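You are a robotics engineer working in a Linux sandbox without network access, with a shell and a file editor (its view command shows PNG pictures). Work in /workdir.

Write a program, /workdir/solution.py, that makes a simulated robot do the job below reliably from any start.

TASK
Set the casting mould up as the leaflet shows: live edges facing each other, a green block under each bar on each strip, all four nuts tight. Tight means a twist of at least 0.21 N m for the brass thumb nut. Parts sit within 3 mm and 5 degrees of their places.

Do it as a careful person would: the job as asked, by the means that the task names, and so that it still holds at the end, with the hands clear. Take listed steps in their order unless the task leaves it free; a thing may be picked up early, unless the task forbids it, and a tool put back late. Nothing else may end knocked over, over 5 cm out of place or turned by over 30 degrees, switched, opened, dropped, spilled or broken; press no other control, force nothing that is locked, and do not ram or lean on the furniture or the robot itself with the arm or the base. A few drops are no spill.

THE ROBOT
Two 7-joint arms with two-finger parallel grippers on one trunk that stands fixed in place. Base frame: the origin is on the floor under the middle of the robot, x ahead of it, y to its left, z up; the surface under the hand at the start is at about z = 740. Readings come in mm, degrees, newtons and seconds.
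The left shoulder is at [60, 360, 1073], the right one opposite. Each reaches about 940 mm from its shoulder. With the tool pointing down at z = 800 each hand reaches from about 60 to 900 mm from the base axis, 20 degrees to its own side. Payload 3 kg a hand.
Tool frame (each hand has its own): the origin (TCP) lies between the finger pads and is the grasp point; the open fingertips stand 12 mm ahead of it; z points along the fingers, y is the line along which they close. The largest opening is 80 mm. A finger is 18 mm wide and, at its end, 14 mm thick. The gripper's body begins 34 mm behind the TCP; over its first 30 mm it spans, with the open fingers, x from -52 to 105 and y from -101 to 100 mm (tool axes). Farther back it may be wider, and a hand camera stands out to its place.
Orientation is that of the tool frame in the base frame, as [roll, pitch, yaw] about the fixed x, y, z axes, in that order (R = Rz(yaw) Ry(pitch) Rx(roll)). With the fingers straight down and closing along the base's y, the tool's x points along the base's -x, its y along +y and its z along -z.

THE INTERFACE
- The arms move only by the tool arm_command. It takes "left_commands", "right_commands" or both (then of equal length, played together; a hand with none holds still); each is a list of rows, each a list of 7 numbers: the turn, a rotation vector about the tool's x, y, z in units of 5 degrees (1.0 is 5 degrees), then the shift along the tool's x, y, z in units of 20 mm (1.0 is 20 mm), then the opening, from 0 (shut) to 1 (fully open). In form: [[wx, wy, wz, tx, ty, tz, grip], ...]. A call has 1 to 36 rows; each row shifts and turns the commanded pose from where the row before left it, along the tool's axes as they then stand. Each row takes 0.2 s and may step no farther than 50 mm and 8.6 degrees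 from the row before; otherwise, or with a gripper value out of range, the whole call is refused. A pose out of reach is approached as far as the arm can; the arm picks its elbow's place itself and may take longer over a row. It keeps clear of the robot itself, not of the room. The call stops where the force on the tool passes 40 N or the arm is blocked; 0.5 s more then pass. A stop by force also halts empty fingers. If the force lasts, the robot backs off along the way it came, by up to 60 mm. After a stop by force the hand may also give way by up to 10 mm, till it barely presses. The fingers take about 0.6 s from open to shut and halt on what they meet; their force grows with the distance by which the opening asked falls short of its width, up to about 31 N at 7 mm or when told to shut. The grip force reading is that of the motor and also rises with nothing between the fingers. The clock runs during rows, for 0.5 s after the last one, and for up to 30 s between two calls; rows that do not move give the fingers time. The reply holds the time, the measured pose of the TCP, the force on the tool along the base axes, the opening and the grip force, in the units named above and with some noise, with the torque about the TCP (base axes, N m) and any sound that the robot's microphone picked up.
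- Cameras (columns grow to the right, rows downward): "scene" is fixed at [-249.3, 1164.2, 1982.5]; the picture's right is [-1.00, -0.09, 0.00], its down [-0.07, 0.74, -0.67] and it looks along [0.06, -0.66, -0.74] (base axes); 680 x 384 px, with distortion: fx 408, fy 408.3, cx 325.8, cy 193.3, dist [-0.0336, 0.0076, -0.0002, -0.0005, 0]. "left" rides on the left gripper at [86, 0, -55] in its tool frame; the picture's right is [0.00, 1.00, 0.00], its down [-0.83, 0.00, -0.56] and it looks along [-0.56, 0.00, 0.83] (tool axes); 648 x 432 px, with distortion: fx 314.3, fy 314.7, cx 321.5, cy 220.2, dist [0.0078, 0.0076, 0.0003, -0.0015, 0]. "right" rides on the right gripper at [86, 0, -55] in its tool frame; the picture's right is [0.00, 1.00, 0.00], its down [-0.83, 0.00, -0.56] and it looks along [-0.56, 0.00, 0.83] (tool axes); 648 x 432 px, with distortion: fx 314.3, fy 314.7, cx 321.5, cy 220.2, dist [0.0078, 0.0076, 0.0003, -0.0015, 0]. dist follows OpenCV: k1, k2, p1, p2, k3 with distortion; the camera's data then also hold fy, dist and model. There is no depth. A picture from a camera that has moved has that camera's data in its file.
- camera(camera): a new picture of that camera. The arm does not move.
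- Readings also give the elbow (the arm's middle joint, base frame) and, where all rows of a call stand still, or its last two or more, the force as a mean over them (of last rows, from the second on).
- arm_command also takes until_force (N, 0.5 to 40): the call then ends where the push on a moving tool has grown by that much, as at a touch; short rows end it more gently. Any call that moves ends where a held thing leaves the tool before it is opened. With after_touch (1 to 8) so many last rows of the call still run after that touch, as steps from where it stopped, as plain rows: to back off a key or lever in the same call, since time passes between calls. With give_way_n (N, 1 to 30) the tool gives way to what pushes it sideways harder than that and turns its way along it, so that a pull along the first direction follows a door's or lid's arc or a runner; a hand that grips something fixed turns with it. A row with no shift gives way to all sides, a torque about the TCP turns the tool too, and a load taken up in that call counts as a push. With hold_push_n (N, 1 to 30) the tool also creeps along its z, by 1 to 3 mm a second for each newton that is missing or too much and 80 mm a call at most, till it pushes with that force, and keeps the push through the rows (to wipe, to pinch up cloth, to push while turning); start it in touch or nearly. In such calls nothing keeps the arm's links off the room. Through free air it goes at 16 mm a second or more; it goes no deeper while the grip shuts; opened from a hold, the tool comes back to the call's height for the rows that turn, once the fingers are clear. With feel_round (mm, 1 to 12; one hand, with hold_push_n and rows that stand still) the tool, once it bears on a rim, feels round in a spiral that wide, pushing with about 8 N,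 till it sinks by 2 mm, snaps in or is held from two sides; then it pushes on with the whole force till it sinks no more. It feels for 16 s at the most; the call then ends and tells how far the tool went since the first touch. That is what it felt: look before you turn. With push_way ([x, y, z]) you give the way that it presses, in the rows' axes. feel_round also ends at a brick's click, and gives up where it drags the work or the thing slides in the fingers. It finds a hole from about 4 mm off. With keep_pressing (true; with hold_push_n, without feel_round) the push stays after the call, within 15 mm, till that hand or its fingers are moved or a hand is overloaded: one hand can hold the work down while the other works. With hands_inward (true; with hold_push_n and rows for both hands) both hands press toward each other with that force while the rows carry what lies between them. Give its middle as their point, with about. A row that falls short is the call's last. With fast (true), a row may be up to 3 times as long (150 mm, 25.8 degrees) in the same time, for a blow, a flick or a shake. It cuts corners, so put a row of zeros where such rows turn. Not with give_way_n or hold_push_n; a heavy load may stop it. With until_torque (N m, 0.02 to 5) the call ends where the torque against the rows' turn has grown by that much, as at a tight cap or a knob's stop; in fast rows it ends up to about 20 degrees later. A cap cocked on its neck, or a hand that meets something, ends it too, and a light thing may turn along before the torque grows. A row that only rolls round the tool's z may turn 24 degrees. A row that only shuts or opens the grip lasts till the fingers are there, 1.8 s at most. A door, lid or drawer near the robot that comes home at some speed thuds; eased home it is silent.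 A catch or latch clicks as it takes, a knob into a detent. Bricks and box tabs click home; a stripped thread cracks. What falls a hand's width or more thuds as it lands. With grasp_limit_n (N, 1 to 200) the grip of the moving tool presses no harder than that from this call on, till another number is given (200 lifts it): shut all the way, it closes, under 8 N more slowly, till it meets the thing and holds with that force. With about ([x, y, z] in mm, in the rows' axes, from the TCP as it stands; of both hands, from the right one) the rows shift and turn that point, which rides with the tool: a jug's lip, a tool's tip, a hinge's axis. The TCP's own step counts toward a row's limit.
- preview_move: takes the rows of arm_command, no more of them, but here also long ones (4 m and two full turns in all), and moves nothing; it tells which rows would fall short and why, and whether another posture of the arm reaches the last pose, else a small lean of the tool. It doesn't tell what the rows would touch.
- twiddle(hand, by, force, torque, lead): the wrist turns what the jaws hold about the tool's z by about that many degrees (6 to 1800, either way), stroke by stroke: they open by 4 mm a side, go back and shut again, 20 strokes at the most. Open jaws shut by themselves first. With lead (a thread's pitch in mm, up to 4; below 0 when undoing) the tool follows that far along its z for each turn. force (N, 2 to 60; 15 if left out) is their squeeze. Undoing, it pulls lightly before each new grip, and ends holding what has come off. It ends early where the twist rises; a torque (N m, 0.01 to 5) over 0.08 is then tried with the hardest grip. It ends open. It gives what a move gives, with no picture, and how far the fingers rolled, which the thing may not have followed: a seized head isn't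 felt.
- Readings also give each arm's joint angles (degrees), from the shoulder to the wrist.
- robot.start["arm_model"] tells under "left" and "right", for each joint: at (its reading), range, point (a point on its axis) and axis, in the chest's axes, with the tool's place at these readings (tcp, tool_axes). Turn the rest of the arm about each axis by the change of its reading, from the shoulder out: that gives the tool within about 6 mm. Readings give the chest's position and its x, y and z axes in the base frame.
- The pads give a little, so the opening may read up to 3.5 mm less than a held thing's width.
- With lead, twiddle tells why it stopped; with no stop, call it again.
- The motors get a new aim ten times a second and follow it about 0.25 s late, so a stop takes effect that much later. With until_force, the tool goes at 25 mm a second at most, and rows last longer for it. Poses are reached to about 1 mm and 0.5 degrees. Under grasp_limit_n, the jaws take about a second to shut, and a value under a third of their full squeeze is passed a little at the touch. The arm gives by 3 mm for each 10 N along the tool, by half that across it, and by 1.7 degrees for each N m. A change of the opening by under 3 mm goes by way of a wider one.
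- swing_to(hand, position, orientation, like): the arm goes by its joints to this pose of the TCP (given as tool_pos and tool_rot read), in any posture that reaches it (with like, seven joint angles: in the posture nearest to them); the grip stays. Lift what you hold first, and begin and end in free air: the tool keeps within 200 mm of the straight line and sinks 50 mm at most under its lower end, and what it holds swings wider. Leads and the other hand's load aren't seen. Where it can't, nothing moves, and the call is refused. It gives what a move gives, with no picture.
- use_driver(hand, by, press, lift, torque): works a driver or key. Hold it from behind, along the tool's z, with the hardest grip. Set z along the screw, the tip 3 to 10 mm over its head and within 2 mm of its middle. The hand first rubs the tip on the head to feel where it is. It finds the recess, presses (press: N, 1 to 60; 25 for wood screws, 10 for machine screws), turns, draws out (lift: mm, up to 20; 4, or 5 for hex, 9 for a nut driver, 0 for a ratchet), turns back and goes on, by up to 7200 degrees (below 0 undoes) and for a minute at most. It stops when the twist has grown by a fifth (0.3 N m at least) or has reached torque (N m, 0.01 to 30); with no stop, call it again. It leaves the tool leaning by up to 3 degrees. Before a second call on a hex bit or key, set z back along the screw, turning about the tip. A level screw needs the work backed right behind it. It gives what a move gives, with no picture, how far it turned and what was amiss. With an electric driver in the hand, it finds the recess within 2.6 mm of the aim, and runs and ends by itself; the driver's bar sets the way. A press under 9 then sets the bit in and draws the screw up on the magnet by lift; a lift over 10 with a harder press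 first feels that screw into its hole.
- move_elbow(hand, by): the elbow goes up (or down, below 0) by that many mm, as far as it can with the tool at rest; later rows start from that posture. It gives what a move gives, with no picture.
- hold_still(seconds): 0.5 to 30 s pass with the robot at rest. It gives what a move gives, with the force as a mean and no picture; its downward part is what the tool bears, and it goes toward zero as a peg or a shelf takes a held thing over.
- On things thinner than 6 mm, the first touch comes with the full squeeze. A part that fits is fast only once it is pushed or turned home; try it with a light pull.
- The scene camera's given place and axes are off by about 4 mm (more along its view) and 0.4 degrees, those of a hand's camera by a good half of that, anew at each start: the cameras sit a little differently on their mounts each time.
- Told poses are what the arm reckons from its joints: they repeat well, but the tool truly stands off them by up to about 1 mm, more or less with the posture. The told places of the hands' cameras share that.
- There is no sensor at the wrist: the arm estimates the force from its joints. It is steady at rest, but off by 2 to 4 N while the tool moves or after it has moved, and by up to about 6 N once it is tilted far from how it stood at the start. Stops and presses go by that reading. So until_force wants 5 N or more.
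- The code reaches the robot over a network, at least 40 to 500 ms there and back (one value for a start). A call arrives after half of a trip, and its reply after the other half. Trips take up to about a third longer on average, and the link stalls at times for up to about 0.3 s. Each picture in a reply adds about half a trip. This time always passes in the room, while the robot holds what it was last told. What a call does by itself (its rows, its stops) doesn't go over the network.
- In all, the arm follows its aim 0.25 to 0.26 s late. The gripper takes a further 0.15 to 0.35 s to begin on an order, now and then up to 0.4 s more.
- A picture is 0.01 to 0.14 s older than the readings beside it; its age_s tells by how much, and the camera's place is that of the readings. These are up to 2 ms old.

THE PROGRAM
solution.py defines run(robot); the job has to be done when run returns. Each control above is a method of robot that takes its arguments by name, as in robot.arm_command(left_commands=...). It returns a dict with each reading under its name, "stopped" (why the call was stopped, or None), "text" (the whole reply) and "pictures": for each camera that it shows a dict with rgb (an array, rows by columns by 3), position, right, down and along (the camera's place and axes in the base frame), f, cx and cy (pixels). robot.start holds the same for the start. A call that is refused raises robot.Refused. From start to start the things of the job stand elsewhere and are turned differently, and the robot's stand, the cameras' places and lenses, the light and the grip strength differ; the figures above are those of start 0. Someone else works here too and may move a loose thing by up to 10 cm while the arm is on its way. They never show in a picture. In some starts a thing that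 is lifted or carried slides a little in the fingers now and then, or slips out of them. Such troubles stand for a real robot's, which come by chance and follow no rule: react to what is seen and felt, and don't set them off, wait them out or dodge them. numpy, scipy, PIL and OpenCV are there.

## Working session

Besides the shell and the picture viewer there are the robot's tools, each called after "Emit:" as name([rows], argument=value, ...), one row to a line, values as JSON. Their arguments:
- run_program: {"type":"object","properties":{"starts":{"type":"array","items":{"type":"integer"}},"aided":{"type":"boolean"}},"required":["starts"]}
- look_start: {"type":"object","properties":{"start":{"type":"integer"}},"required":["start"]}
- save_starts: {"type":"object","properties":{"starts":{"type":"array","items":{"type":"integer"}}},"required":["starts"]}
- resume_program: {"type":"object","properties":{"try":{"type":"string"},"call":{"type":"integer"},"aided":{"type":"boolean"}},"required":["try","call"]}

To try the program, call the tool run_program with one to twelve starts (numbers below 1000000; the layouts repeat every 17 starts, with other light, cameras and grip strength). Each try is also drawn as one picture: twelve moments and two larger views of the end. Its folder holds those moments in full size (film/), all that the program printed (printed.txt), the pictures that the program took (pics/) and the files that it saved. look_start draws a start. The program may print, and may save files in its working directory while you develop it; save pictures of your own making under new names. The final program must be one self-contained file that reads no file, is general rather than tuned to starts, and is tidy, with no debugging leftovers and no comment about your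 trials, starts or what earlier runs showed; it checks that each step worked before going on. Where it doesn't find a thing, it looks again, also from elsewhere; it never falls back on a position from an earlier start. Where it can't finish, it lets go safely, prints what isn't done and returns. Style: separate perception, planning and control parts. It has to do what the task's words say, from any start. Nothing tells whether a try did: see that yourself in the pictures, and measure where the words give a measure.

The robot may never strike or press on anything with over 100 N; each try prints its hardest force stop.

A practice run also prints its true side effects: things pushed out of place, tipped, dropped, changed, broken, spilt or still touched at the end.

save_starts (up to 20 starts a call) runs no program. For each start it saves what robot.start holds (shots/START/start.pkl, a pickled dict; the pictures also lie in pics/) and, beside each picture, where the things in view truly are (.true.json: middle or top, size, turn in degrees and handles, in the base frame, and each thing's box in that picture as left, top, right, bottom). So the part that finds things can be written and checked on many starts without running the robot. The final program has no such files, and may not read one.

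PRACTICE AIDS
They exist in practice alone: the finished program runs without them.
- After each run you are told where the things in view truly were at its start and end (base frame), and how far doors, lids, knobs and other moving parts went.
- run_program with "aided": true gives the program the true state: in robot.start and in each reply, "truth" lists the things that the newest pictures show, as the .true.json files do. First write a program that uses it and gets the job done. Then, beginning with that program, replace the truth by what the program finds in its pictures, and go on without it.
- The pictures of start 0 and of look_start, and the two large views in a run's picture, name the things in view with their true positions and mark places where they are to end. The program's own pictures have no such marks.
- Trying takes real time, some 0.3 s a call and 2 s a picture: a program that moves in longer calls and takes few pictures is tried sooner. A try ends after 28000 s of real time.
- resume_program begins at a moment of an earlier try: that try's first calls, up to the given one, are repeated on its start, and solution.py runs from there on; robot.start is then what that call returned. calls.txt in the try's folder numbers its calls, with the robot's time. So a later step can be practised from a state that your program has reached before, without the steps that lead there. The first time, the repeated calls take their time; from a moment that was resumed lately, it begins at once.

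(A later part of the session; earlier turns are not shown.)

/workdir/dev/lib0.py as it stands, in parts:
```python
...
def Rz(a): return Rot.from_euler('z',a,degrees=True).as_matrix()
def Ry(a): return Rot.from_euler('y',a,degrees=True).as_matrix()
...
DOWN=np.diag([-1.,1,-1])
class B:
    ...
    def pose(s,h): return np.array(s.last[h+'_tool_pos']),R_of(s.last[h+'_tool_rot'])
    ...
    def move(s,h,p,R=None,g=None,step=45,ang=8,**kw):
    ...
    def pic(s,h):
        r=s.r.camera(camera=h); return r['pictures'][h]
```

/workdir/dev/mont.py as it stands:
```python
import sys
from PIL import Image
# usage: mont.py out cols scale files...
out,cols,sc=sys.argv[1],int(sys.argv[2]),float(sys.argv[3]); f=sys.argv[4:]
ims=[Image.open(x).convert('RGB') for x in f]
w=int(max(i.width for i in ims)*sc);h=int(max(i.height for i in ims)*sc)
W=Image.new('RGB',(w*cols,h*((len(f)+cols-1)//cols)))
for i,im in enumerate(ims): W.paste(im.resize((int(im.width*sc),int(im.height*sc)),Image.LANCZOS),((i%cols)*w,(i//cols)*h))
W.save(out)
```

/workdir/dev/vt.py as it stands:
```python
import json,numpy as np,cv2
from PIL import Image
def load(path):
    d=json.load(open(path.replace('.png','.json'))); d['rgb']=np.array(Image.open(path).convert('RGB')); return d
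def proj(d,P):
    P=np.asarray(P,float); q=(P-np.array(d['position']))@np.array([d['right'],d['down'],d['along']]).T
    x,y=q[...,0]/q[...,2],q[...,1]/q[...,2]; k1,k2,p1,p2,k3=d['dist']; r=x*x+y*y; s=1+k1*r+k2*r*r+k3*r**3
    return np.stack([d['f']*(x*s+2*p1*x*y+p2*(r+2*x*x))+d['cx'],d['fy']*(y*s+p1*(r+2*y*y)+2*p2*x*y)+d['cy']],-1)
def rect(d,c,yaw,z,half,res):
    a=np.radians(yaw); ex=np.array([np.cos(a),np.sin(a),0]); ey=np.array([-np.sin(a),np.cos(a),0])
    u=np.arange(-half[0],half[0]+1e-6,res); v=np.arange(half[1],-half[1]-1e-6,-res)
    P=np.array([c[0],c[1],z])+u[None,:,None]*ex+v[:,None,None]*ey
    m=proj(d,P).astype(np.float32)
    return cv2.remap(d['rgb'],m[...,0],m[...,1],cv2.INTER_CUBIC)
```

View /tmp/m0.png

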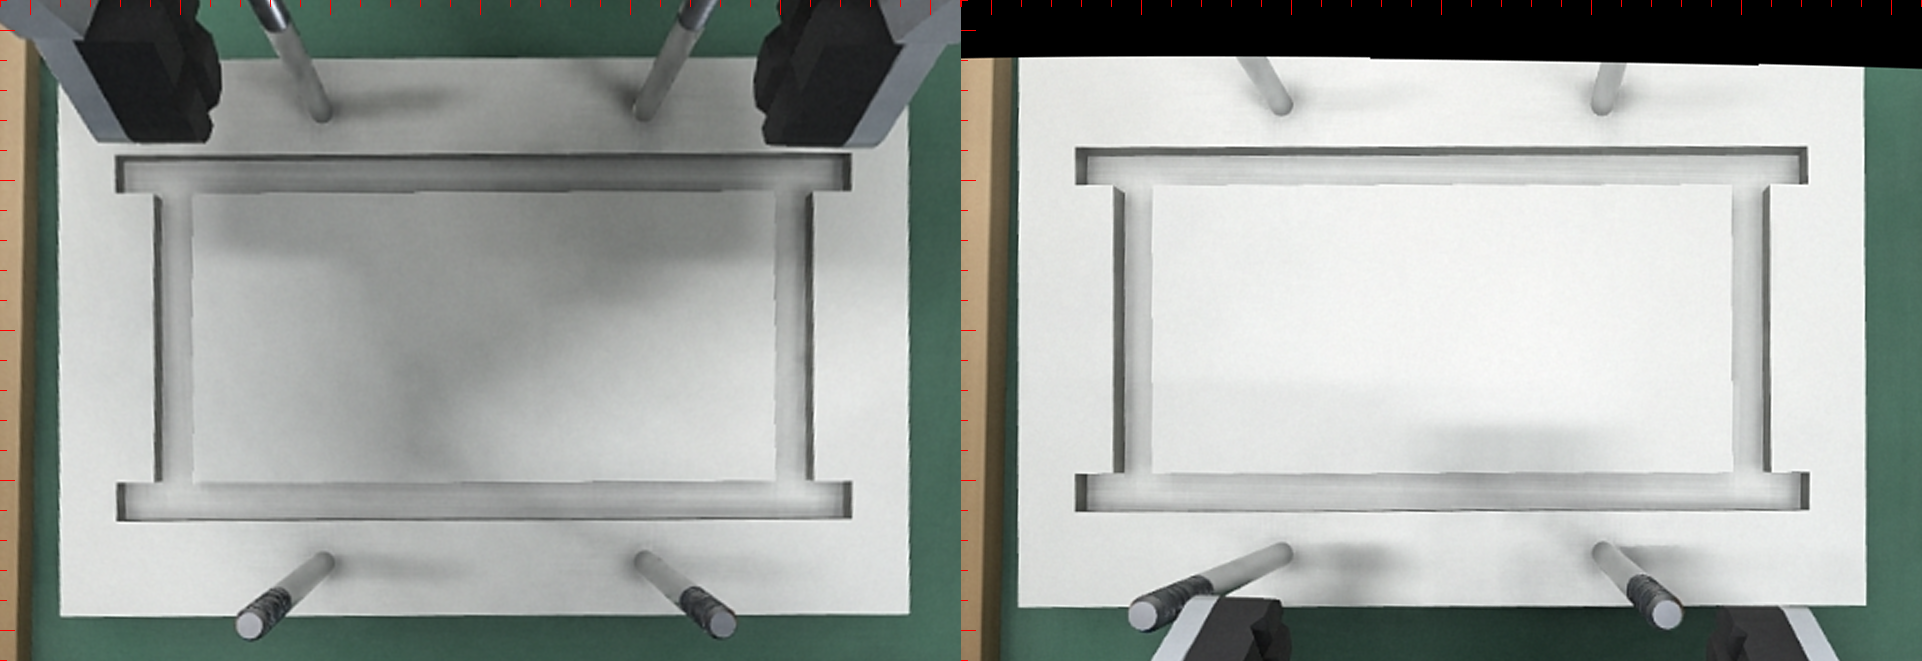

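```bash
cd /workdir; cat > dev/meas.py <<'E'
import sys; sys.path.insert(0,'/workdir/dev')
from vt import *
from scipy.optimize import least_squares
from scipy.spatial.transform import Rotation as Rot
def corr(d,m):
    A=np.array([d['right'],d['down'],d['along']]).T
    e=dict(d); e['position']=np.array(d['position'])+A@m[:3]; A2=A@Rot.from_rotvec(np.radians(m[3:])).as_matrix()
    e['right'],e['down'],e['along']=A2.T; return e
def search(d,P,T,r,pol=None):
    u=proj(d,P); t=proj(d,P+0.1*T)-u; t/=np.linalg.norm(t,axis=1)[:,None]; n=np.stack([t[:,1],-t[:,0]],1)
    s=np.arange(-r-1,r+1.01,0.25); img=d['rgb'].astype(np.float32)
    pr=0
    for k in(-1,0,1):
        m=(u[:,None]+s[None,:,None]*n[:,None]+k*t[:,None]).astype(np.float32)
        pr=pr+cv2.remap(img,m[...,0],m[...,1],cv2.INTER_CUBIC)/3
    g=np.linalg.norm(pr[:,6:]-pr[:,:-6],axis=2); ss=s[3:-3]
    i=np.clip((g*np.exp(-0.5*(ss/r)**2)).argmax(1),1,len(ss)-2); k=np.arange(len(i))
    for _ in range(2): i=np.clip(i+(g[k,i+1]>g[k,i])-1*(g[k,i-1]>g[k,i]),1,len(ss)-2)
    a,b,c=g[k,i-1],g[k,i],g[k,i+1]
    off=ss[i]+0.25*np.clip(0.5*(a-c)/np.minimum(a-2*b+c,-1e-6),-1,1)
    ok=(b>10)&(u[:,0]>5)&(u[:,0]<642)&(u[:,1]>5)&(u[:,1]<426)&(pr.max(2).min(1)>38)
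    return u+off[:,None]*n,n,ok
def seg(a,b,n):
    a=np.array(a,float);b=np.array(b,float); t=np.linspace(0.06,0.94,n)[:,None]
    return a+(b-a)*t,np.tile((b-a)/np.linalg.norm(b-a),(n,1))
def circ(c,r,n):
    a=np.linspace(0,2*np.pi,n,endpoint=False)
    return np.array(c)+r*np.stack([np.cos(a),np.sin(a),0*a],1),np.stack([-np.sin(a),np.cos(a),0*a],1)
def fit(ds,model,x0,names,rs=(6,4,3,2,1.5,1.5),mount=None,draw=None):
    x=np.r_[x0,np.zeros(6)] if mount is None else np.array(x0,float)
    def cams(x): return [corr(d,x[-6:] if mount is None else mount) for d in ds]
    for r in rs:
        obs=[]
        for e in cams(x):
            P,T=model(x,e); obs.append(search(e,P,T,r))
        def res(x):
            o=[]
            for e,(q,n,ok) in zip(cams(x),obs):
                P,T=model(x,e); o.append(((proj(e,P)-q)*n).sum(1)[ok])
            if mount is None: o.append(x[-6:]/np.array([3,3,3,.3,.3,.3]))
            o.append((x[:len(x0)]-x0)*0.02)
            return np.concatenate(o)
        s=least_squares(res,x,loss='cauchy',f_scale=r/4,max_nfev=12); x=s.x
    print({n:round(float(v),2) for n,v in zip(names,x)},x[len(names):].round(2),'med',np.median(abs(s.fun)).round(3),len(s.fun))
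    if draw:
        ims=[]
        for e in cams(x):
            im=cv2.resize(e['rgb'],None,fx=2,fy=2,interpolation=cv2.INTER_CUBIC)
            for u in proj(e,model(x,e)[0]): cv2.circle(im,(int(u[0]*2+1),int(u[1]*2+1)),1,(255,0,255),-1)
            ims.append(im)
        Image.fromarray(np.hstack([ims[i] for i in draw])).save('/tmp/m0.png')
    return x
def place(E,x,y,yaw,z=0):
    R=Rot.from_euler('z',yaw,degrees=True).as_matrix()
    return np.vstack([e[0] for e in E])@R.T+[x,y,z],np.vstack([e[1] for e in E])@R.T
if __name__=='__main__':
    P='/workdir/runs/005_start0/pics/'
    ds=[load(P+n+'_right.png') for n in '003 005 008 011 013 015 018 020 023'.split()]
    def model(x,e):
        X,Y,yaw,zt,iy,oy,ix,ox,gl,sx,sy,sz,sr=x[:13]; E=[]
        for s in(-1,1):
            E+=[seg((-145,95*s,zt),(145,95*s,zt),30),seg((145*s,-95,zt),(145*s,95,zt),20),
              seg((-ix,iy*s,zt),(ix,iy*s,zt),20),seg((-gl,oy*s,zt),(gl,oy*s,zt),20),seg((ix*s,-iy,zt),(ix*s,iy,zt),10),seg((ox*s,-iy,zt),(ox*s,iy,zt),10)]
            for t in(-1,1): E+=[seg((gl*s,(iy+2)*t,zt),(gl*s,(oy-2)*t,zt),3),circ((sx*s,sy*t,sz),sr,12)]
        return place(E,X,Y,yaw)
    n='X Y yaw zt iy oy ix ox gl sx sy sz sr'.split()
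    x=fit(ds,model,np.array([631,51,-89,753.5,49.5,62.5,99.5,112.5,125.5,55,75,834,4]),n,rs=(7,5,4,3,2,1.5,1.5,1.5),draw=[3,7])
    np.save('/tmp/x.npy',x)
    m=x[-6:]
    for d in ds:
        fit([d],lambda y,e:(lambda P,T:(P+[0,0,y[3]],T))(*model(np.r_[y[:3],x[3:13]],e)),np.r_[x[:3],0],'X Y yaw dz'.split(),rs=(2,1.5),mount=m)
E
python3 dev/meas.py
```

```text
{'X': 630.67, 'Y': 50.62, 'yaw': -89.06, 'zt': 757.19, 'iy': 49.35, 'oy': 62.53, 'ix': 99.33, 'ox': 112.51, 'gl': 125.57, 'sx': 54.98, 'sy': 76.87, 'sz': 833.26, 'sr': 3.0} [ 0.41  2.46 -4.33  0.13  0.04  0.21] med 0.142 2131
{'X': 630.68, 'Y': 50.74, 'yaw': -89.05, 'dz': -0.12} [] med 0.063 266
{'X': 630.61, 'Y': 50.48, 'yaw': -89.04, 'dz': 0.07} [] med 0.061 267
{'X': 630.8, 'Y': 50.63, 'yaw': -89.12, 'dz': 0.2} [] med 0.104 218
{'X': 630.74, 'Y': 50.8, 'yaw': -89.04, 'dz': -0.1} [] med 0.122 272
{'X': 630.79, 'Y': 50.52, 'yaw': -89.03, 'dz': -0.1} [] med 0.129 270
{'X': 630.64, 'Y': 50.48, 'yaw': -89.07, 'dz': 0.06} [] med 0.063 241
{'X': 630.64, 'Y': 50.64, 'yaw': -89.08, 'dz': 0.08} [] med 0.067 188
{'X': 630.73, 'Y': 50.66, 'yaw': -89.07, 'dz': -0.02} [] med 0.146 216
{'X': 630.57, 'Y': 50.64, 'yaw': -89.04, 'dz': -0.09} [] med 0.088 208
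```

View /tmp/m0.png

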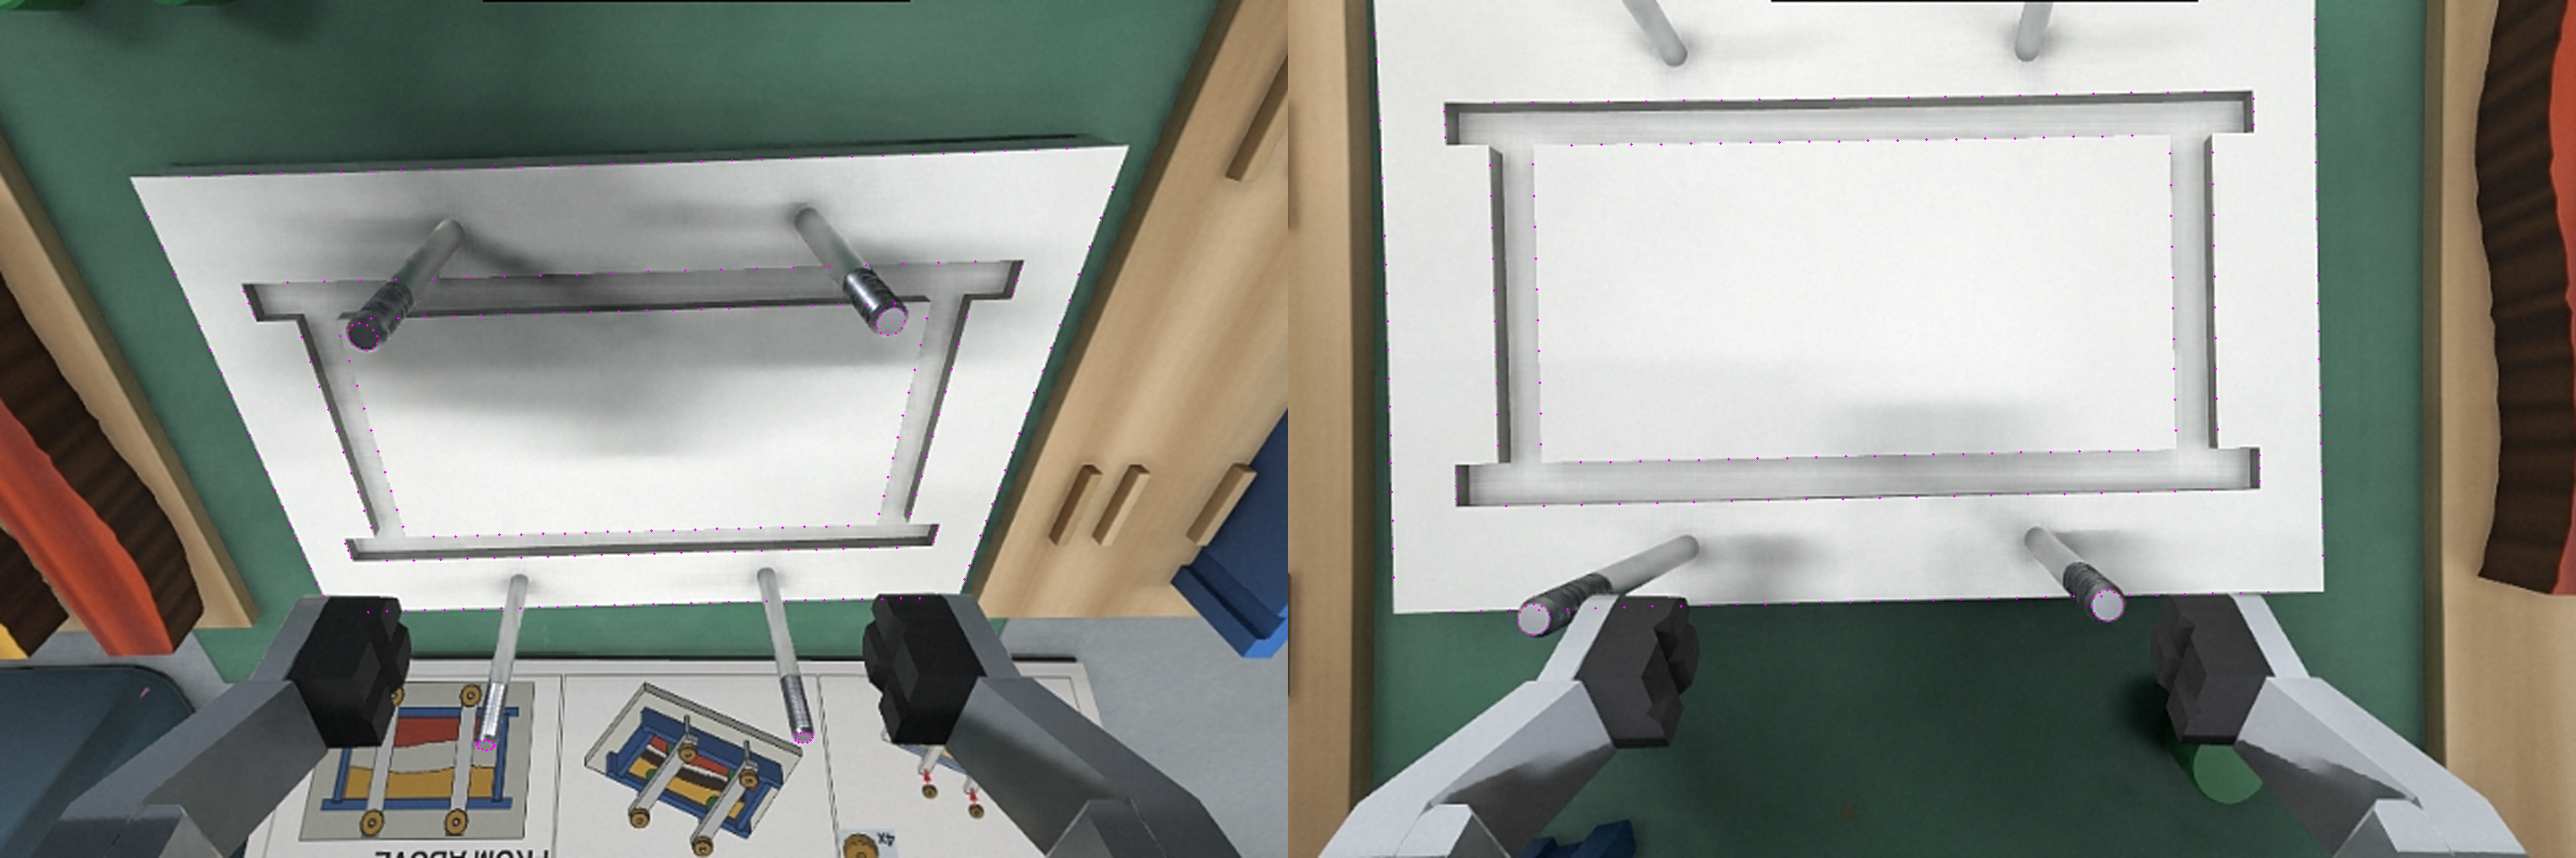

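```bash
cd /workdir; cat dev/lib0.py > solution.py; cat >> solution.py <<'E'
def run(robot):
    b=B(robot)
    def pr(tag,h='left'): print(tag,b.last[h+'_tool_pos'],b.last[h+'_tool_rot'],b.last[h+'_force'],b.last['t'])
    b.move('right',[500,-400,1000],DOWN)
    h='left'
    b.move(h,[700,50,950],DOWN)
    for p in ([838,45,935],[838,-70,935],[790,45,862]):
        b.move(h,p,Ry(-12)@DOWN); b.pic(h)
    b.move(h,[700,50,950],DOWN)
    b.move(h,[560,100,900],Rz(90)@DOWN); pr('arr')
    for i in range(3):
        b.last=robot.arm_command(left_commands=[[0,0,0,0,0,0,1]]); pr('zero')
    b.last=robot.hold_still(seconds=1); pr('still')
    for i in range(6):
        b.last=robot.arm_command(left_commands=[[0,0,0,0,0.015,0,1]]); pr('y+.3')
    for i in range(4):
        b.last=robot.arm_command(left_commands=[[0,0,0,0,-0.015,0,1]]); pr('y-.3')
    for i in range(4):
        b.last=robot.arm_command(left_commands=[[0,0,0.04,0,0,0,1]]); pr('rz+.2')
    for i in range(4):
        b.last=robot.arm_command(left_commands=[[0,0.04,0,0,0,0,1]]); pr('ry+.2')
    for i in range(4):
        b.last=robot.arm_command(left_commands=[[0,0,0,0,0,0.5,1]]); pr('z+10')
    b.move(h,[500,520,900],DOWN)
    b.move(h,[500,524,785],Ry(-35)@DOWN); b.pic(h)
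E
```

```text
(no output)
```

Emit:
run_program(starts=[0])

```text
start 0: the program ran to its end; ended at 41 s after 39 calls; force stops 0; side effects: none; picture: runs/006_start0/film.png
truly, at the start (base frame, mm): mould base middle [631.0, 51.0, 787.0], turned -89.0 degrees; long mould wall middle [428.0, 251.0, 761.0], turned 101.0 degrees; short mould wall middle [571.0, 342.0, 770.0], turned -5.0 degrees; red live-edge strip middle [639.0, -169.0, 761.0], turned 180.0 degrees; hold-down bar middle [639.0, -307.0, 755.0], turned 180.0 degrees; long mould wall middle [600.0, 305.0, 770.0], turned 0.0 degrees; short mould wall middle [695.0, 464.0, 761.0], turned 3.0 degrees; yellow live-edge strip middle [639.0, -238.0, 761.0], turned 180.0 degrees; hold-down bar middle [639.0, -365.0, 755.0], turned 180.0 degrees; pressure block middle [487.0, -106.0, 751.0], turned 8.0 degrees; pressure block middle [485.0, -64.0, 751.0], turned 29.0 degrees; pressure block middle [500.0, -257.0, 760.0], turned 48.0 degrees; pressure block middle [417.0, -231.0, 751.0], turned 74.0 degrees; brass thumb nut middle [542.0, 524.0, 747.0], turned -42.0 degrees; brass thumb nut middle [522.0, 448.0, 756.0], turned -133.0 degrees; brass thumb nut middle [421.0, 510.0, 747.0], turned 124.0 degrees
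truly, at the end (base frame, mm): mould base middle [631.0, 51.0, 787.0], turned -89.0 degrees; long mould wall middle [428.0, 251.0, 761.0], turned 101.0 degrees; short mould wall middle [571.0, 342.0, 770.0], turned -5.0 degrees; red live-edge strip middle [639.0, -169.0, 761.0], turned 180.0 degrees; hold-down bar middle [639.0, -307.0, 755.0], turned 180.0 degrees; long mould wall middle [600.0, 305.0, 770.0], turned 0.0 degrees; short mould wall middle [695.0, 464.0, 761.0], turned 3.0 degrees; yellow live-edge strip middle [639.0, -238.0, 761.0], turned 180.0 degrees; hold-down bar middle [639.0, -365.0, 755.0], turned 180.0 degrees; pressure block middle [487.0, -106.0, 751.0], turned 8.0 degrees; pressure block middle [485.0, -64.0, 751.0], turned 29.0 degrees; pressure block middle [500.0, -257.0, 760.0], turned 48.0 degrees; pressure block middle [417.0, -231.0, 751.0], turned 74.0 degrees; brass thumb nut middle [542.0, 524.0, 747.0], turned -42.0 degrees; brass thumb nut middle [522.0, 448.0, 756.0], turned -133.0 degrees; brass thumb nut middle [421.0, 510.0, 747.0], turned 124.0 degrees
[-0.5, 0.1, -0.9] w 80.0 t 5.6 []
left move [838 -70 935] err [-2.6 97.6  0.2] ang 0.3 None F [1.3, -0.3, 2.2] w 80.0 t 6.8 []
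left move [790  45 862] err [-0.3 -0.1  0.5] ang 0.3 None F [-0.9, 0.4, -0.2] w 80.0 t 8.6 []
left move [700  50 950] err [ 1.3  0.2 -1.2] ang 0.2 None F [-2.2, -1.1, -1.3] w 80.0 t 10.0 []
left move [560 100 900] err [-0.8  1.7  1.3] ang 0.2 None F [0.4, -0.1, 0.8] w 80.0 t 13.1 []
arr [559.2, 101.7, 901.3] [179.9, 0.1, -89.9] [0.4, -0.1, 0.8] 13.1
zero [559.2, 101.2, 901.3] [179.9, 0.1, -90.1] [-0.7, 0.1, -0.1] 14.0
zero [559.2, 101.2, 901.3] [179.9, 0.1, -90.1] [-1.7, 0.0, -0.5] 14.8
zero [559.2, 101.2, 901.3] [179.9, 0.1, -90.1] [-1.7, 0.4, -0.3] 15.6
still [559.2, 101.2, 901.3] [179.9, 0.1, -90.1] [-3.0, 0.5, -0.1] 17.3
y+.3 [559.2, 101.2, 901.3] [179.9, 0.1, -90.1] [-2.7, 0.9, -0.1] 18.1
y+.3 [558.1, 101.2, 901.1] [179.9, 0.1, -90.1] [-1.6, 0.1, 1.9] 18.9
y+.3 [558.2, 101.3, 901.1] [179.9, 0.1, -90.1] [-1.6, 0.2, 2.2] 19.7
y+.3 [558.2, 101.3, 901.1] [179.9, 0.1, -90.1] [-2.0, -0.2, 2.2] 20.6
y+.3 [557.4, 101.1, 901.3] [179.9, 0.1, -90.1] [-1.1, 0.1, 2.0] 21.4
y+.3 [557.4, 101.1, 901.3] [179.9, 0.1, -90.1] [-0.2, -0.9, 1.9] 22.2
y-.3 [557.4, 101.1, 901.3] [179.9, 0.1, -90.1] [-0.7, -0.2, 1.9] 23.1
y-.3 [557.4, 101.1, 901.3] [179.9, 0.1, -90.1] [-0.5, -0.2, 2.0] 23.9
y-.3 [558.3, 101.6, 901.1] [179.9, 0.1, -90.1] [-1.2, -0.2, -0.1] 24.7
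y-.3 [558.2, 101.5, 901.1] [179.9, 0.1, -90.1] [-0.7, -0.8, 0.1] 25.5
rz+.2 [558.2, 101.6, 901.1] [179.9, 0.1, -90.1] [-1.1, -1.4, 0.6] 26.4
rz+.2 [558.2, 101.6, 901.1] [179.9, 0.1, -90.6] [-2.0, -1.4, 1.9] 27.2
rz+.2 [558.2, 101.5, 901.1] [179.9, 0.1, -90.6] [-1.1, -1.3, 1.8] 28.1
rz+.2 [558.2, 101.6, 901.1] [179.9, 0.1, -91.1] [0.0, -0.9, 1.6] 28.9
ry+.2 [558.2, 101.5, 901.1] [179.9, 0.1, -91.1] [-0.2, -0.6, 1.9] 29.7
ry+.2 [558.4, 100.6, 901.3] [179.9, -0.4, -91.1] [-0.9, -0.9, 1.2] 30.6
ry+.2 [558.4, 100.6, 901.3] [180.0, -0.4, -91.1] [-1.2, -1.3, 0.7] 31.4
ry+.2 [558.4, 100.6, 901.3] [180.0, -0.4, -91.1] [-1.3, -1.1, 0.8] 32.2
z+10 [558.4, 100.3, 891.8] [180.0, -0.4, -91.1] [-1.9, -2.0, 1.5] 33.0
z+10 [558.3, 100.3, 881.6] [179.9, -0.4, -91.1] [-1.1, -0.1, 0.1] 33.9
z+10 [558.6, 100.2, 871.8] [180.0, -0.4, -91.1] [-1.4, 0.3, 2.9] 34.7
z+10 [558.6, 100.0, 861.9] [180.0, -0.4, -91.1] [-1.4, -0.2, 0.3] 35.5
left move [500 520 900] err [-0.3  1.3 -1.4] ang 0.5 None F [-2.9, -0.8, 0.1] w 80.0 t 38.5 []
left move [500 524 785] err [ 0.   0.3 -0.8] ang 0.4 None F [0.3, -0.4, 0.3] w 80.0 t 40.9 []
```

```bash
cd /workdir; cd runs/006_start0/; head -8 printed.txt; cd pics; python3 /workdir/dev/mont.py /tmp/m0.png 2 1 $(ls *.png | tail -4); ls *.png
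```

```text
right move [ 500 -400 1000] err [-0.2 -0.3 -0.1] ang 0.2 None F [1.7, 1.6, -2.0] w 80.0 t 1.8 []
left move [700  50 950] err [ 0.1 -1.1  0. ] ang 0.2 None F [-0.7, 0.5, 1.3] w 80.0 t 4.0 []
left move [838  45 935] err [-0.3 -0.1  0.3] ang 0.3 None F [-0.5, 0.1, -0.9] w 80.0 t 5.6 []
left move [838 -70 935] err [-2.6 97.6  0.2] ang 0.3 None F [1.3, -0.3, 2.2] w 80.0 t 6.8 []
left move [790  45 862] err [-0.3 -0.1  0.5] ang 0.3 None F [-0.9, 0.4, -0.2] w 80.0 t 8.6 []
left move [700  50 950] err [ 1.3  0.2 -1.2] ang 0.2 None F [-2.2, -1.1, -1.3] w 80.0 t 10.0 []
left move [560 100 900] err [-0.8  1.7  1.3] ang 0.2 None F [0.4, -0.1, 0.8] w 80.0 t 13.1 []
arr [559.2, 101.7, 901.3] [179.9, 0.1, -89.9] [0.4, -0.1, 0.8] 13.1
000_left.png
000_right.png
000_scene.png
005_left.png
007_left.png
009_left.png
046_left.png
```

View /tmp/m0.png

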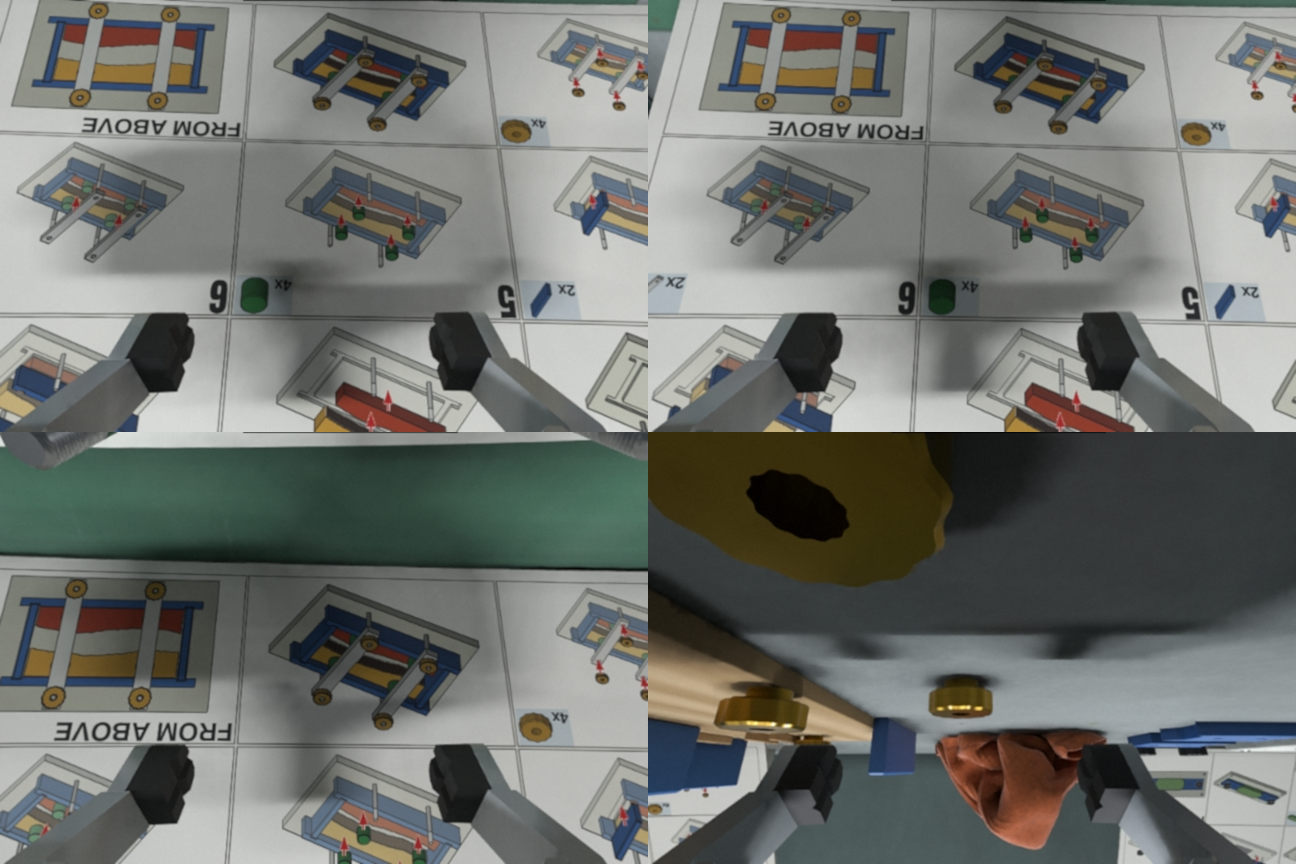

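```bash
cd /workdir; cat > /tmp/l.py <<'E'
import sys; sys.path.insert(0,'dev')
from vt import *
P='runs/006_start0/pics/'
a,b=load(P+'005_left.png'),load(P+'009_left.png')
s=cv2.SIFT_create(); ka,da=s.detectAndCompute(a['rgb'],None); kb,db=s.detectAndCompute(b['rgb'],None)
M=[m for m,n in cv2.BFMatcher().knnMatch(da,db,k=2) if m.distance<0.7*n.distance]
def ray(d,u):
    v=(u[0]-d['cx'])/d['f']*np.array(d['right'])+(u[1]-d['cy'])/d['fy']*np.array(d['down'])+np.array(d['along']); return v/np.linalg.norm(v)
X=[]
for m in M:
    u,v=ka[m.queryIdx].pt,kb[m.trainIdx].pt
    if u[1]>300: continue
    r1,r2=ray(a,u),ray(b,v); t=np.linalg.lstsq(np.c_[r1,-r2],np.array(b['position'])-a['position'],rcond=None)[0]
    p1=a['position']+t[0]*r1;p2=b['position']+t[1]*r2
    if np.linalg.norm(p1-p2)<1.5: X.append(p1)
X=np.array(X); k=np.ones(len(X),bool)
for th in (10,3,2,1):
    c=np.linalg.lstsq(np.c_[X[k,1:]-[50,740],np.ones(k.sum())],X[k,0],rcond=None)[0]; k=abs(np.c_[X[:,1:]-[50,740],np.ones(len(X))]@c-X[:,0])<th
print(len(X),k.sum(),c,np.degrees(np.arctan(1/c[1])))
for n,u in dict(p5=(370,210),p6=(100,205),fin=(370,70),above=(120,55)).items():
    r=ray(a,u); N=np.array([1,-c[0],-c[1]]); t=(c[2]-c[0]*50-c[1]*740-N@a['position'])/(N@r); print(n,(a['position']+t*r).round())
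E
python3 /tmp/l.py
```

```text
193 144 [3.00193893e-02 5.89278123e-01 7.81373021e+02] 59.49008542991606
p5 [852.  70. 858.]
p6 [848. -62. 859.]
fin [810.  73. 788.]
above [804. -66. 785.]
```

```bash
cd /workdir; cat dev/lib0.py > solution.py; cat >> solution.py <<'E'
def campose(cam,yaw=0,pitch=0):
    R=Rz(yaw)@Ry(pitch)@DOWN
    return np.array(cam)-R@np.array([86,0,-55]),R
def run(robot):
    b=B(robot)
    b.move('left',[500,480,1100],DOWN)
    h='right'
    b.move(h,[700,-62,980],Ry(-50)@DOWN)
    for cam in ([768,-62,905],[772,60,904]):
        p,R=campose(cam,0,-50); b.move(h,p,R,until_force=8); b.pic(h)
    b.move(h,[700,50,950],Ry(-30)@DOWN)
    p,R=campose([728,55,860],0,-25); b.move(h,p,R,until_force=8); b.pic(h)
E
```

```text
(no output)
```

Emit:
run_program(starts=[0])

```text
start 0: the program ran to its end; ended at 26 s after 9 calls; force stops 0; side effects: mould leaflet is still touched; picture: runs/007_start0/film.png
truly, at the start (base frame, mm): mould base middle [631.0, 51.0, 787.0], turned -89.0 degrees; long mould wall middle [428.0, 251.0, 761.0], turned 101.0 degrees; short mould wall middle [571.0, 342.0, 770.0], turned -5.0 degrees; red live-edge strip middle [639.0, -169.0, 761.0], turned 180.0 degrees; hold-down bar middle [639.0, -307.0, 755.0], turned 180.0 degrees; long mould wall middle [600.0, 305.0, 770.0], turned 0.0 degrees; short mould wall middle [695.0, 464.0, 761.0], turned 3.0 degrees; yellow live-edge strip middle [639.0, -238.0, 761.0], turned 180.0 degrees; hold-down bar middle [639.0, -365.0, 755.0], turned 180.0 degrees; pressure block middle [487.0, -106.0, 751.0], turned 8.0 degrees; pressure block middle [485.0, -64.0, 751.0], turned 29.0 degrees; pressure block middle [500.0, -257.0, 760.0], turned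 48.0 degrees; pressure block middle [417.0, -231.0, 751.0], turned 74.0 degrees; brass thumb nut middle [542.0, 524.0, 747.0], turned -42.0 degrees; brass thumb nut middle [522.0, 448.0, 756.0], turned -133.0 degrees; brass thumb nut middle [421.0, 510.0, 747.0], turned 124.0 degrees
truly, at the end (base frame, mm): mould base middle [631.0, 51.0, 787.0], turned -89.0 degrees; long mould wall middle [428.0, 251.0, 761.0], turned 101.0 degrees; short mould wall middle [571.0, 342.0, 770.0], turned -5.0 degrees; red live-edge strip middle [639.0, -169.0, 761.0], turned 180.0 degrees; hold-down bar middle [639.0, -307.0, 755.0], turned 180.0 degrees; long mould wall middle [600.0, 305.0, 770.0], turned 0.0 degrees; short mould wall middle [695.0, 464.0, 761.0], turned 3.0 degrees; yellow live-edge strip middle [639.0, -238.0, 761.0], turned 180.0 degrees; pressure block middle [487.0, -106.0, 751.0], turned 8.0 degrees; pressure block middle [485.0, -64.0, 751.0], turned 29.0 degrees; pressure block middle [500.0, -257.0, 760.0], turned 48.0 degrees; pressure block middle [417.0, -231.0, 751.0], turned 74.0 degrees; brass thumb nut middle [542.0, 524.0, 747.0], turned -42.0 degrees; brass thumb nut middle [522.0, 448.0, 756.0], turned -133.0 degrees; brass thumb nut middle [421.0, 510.0, 747.0], turned 124.0 degrees; brass thumb nut middle [690.0, 390.0, 756.0], turned 68.0 degrees
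left move [ 500  480 1100] err [-0.1  0.  -0.2] ang 0.2 None F [-1.2, 1.0, 0.4] w 80.0 t 1.6 []
right move [700 -62 980] err [-0.1  0.2 -0.3] ang 0.2 None F [-0.9, 0.6, -1.1] w 80.0 t 3.6 []
right move [865.4 -62.  935.5] err [-0.8 -0.1  0.4] ang 0.5 None F [1.4, -0.8, -0.1] w 80.0 t 11.1 []
right move [869.4  60.  934.5] err [0.2 0.3 0.2] ang 0.1 None F [0.5, -0.7, -1.5] w 80.0 t 16.8 []
right move [700  50 950] err [ 0.2 -1.1 -0.5] ang 0.4 None F [-0.1, -1.5, -0.1] w 80.0 t 18.6 []
right move [829.2  55.  846.5] err [-1.1 -1.1  0.6] ang 0.4 None F [-0.1, -0.5, 1.9] w 80.0 t 25.9 []
```

```bash
cd /workdir; cat > /tmp/l2.py <<'E'
import sys,glob; sys.path.insert(0,'dev')
from vt import *
f=sorted(glob.glob('runs/007_start0/pics/*right.png'))[1:]
ims=[]
for x,(y0,z0) in zip(f,[(-62,859),(70,858),(73,788)]):
    d=load(x); u=np.arange(-60,60,1/7); v=np.arange(42,-42,-1/7)
    Y=y0-u[None,:]+0*v[:,None]; Z=z0+v[:,None]*0.862+0*u[None,:]; X=781.4+0.589*(Z-740)+0.03*(Y-50)
    m=proj(d,np.stack([X,Y,Z],-1)).astype(np.float32); im=cv2.remap(d['rgb'],m[...,0],m[...,1],cv2.INTER_CUBIC)
    im=np.clip(im*(225/np.percentile(im,90)),0,255).astype(np.uint8); ims.append(im); Image.fromarray(im).save('/tmp/panel%d.png'%len(ims))
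Image.fromarray(np.hstack(ims[:2])).save('/tmp/m0.png')
E
python3 /tmp/l2.py
```

```text
(no output)
```

View /tmp/m0.png

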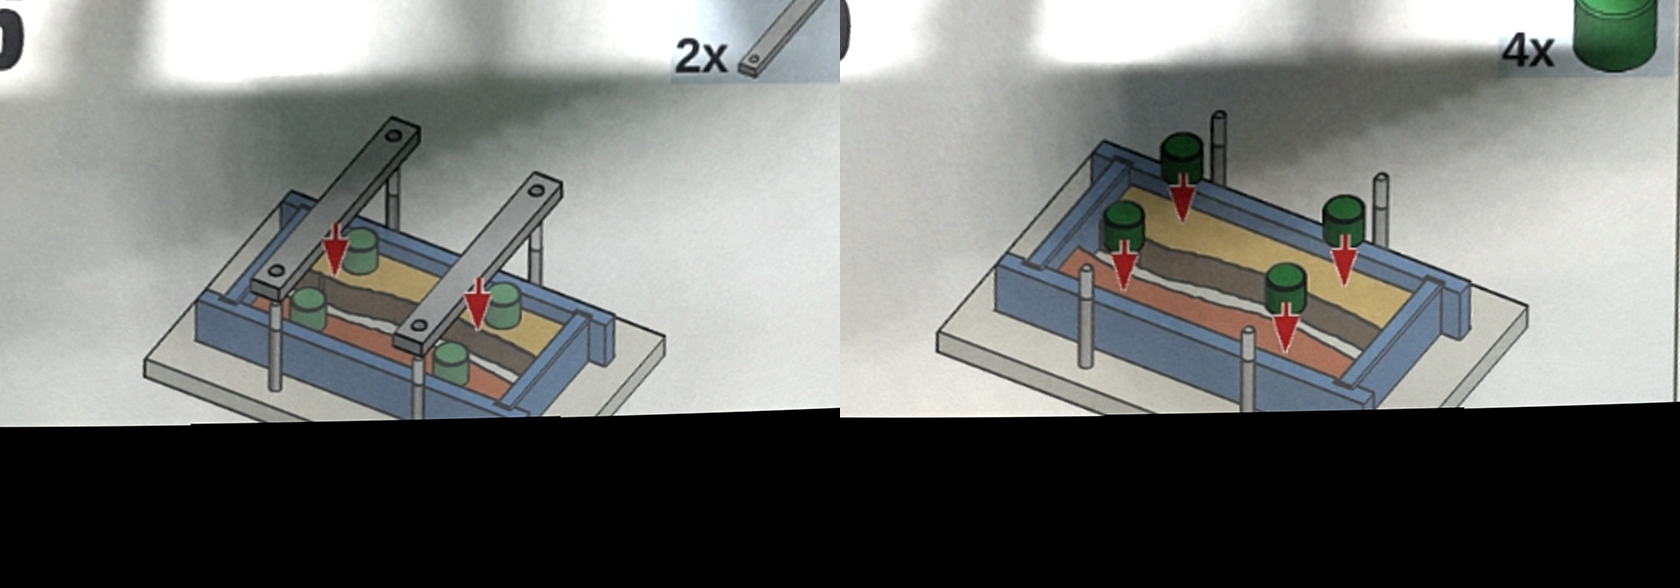

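```bash
cd /workdir
cat dev/lib0.py > solution.py; cat >> solution.py <<'E'
def campose(cam,yaw=0,pitch=0):
    R=Rz(yaw)@Ry(pitch)@DOWN
    return np.array(cam)-R@np.array([86,0,-55]),R
def both(b,L,Rr):
    rows={}
    n=1
    for h,(p,R) in (('left',L),('right',Rr)): n=max(n,len(b.rows(*b.pose(h),p,R,1.)))
    for h,(p,R) in (('left',L),('right',Rr)):
        r=b.rows(*b.pose(h),p,R,1.); rows[h+'_commands']=r+[[0,0,0,0,0,0,1.]]*(n-len(r))
    b.last=b.r.arm_command(**rows)
def run(robot):
    import io,contextlib,json
    truth={}
    def note(r):
        for t in r.get('truth',[]): truth[(t['name'],str(t.get('centre')))]=t
    note(robot.start)
    b=B(robot)
    for x,pitch,yl,yr in ((380,20,200,-330),(380,20,520,20),(600,10,520,20),(600,10,200,-330)):
        both(b,campose([x,yl,1130],0,pitch),campose([x,yr,1130],0,pitch))
        for h in('left','right'): note(robot.camera(camera=h))
    base=[t for t in truth.values() if t['name']=='mould base'][0]['centre']
    with contextlib.redirect_stdout(io.StringIO()):
      for h,o,s in(('left','right',1),('right','left',-1)):
        b.move(o,[400,-450*s,1050],DOWN)
        for yaw in (-70*s,10,90+(s<0)*50):
            R=Rz(yaw)@Ry(8)@DOWN; along=R@np.array([-.56,0,.83]); 
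            cam=np.array([min(base[0],680),base[1],758])-along*270
            b.move(h,cam-R@np.array([86,0,-55]),R); note(robot.camera(camera=h))
        b.move(h,[400,450*s,1050],DOWN)
    json.dump(list(truth.values()),open('truth.json','w'))
E
```

```text
(no output)
```

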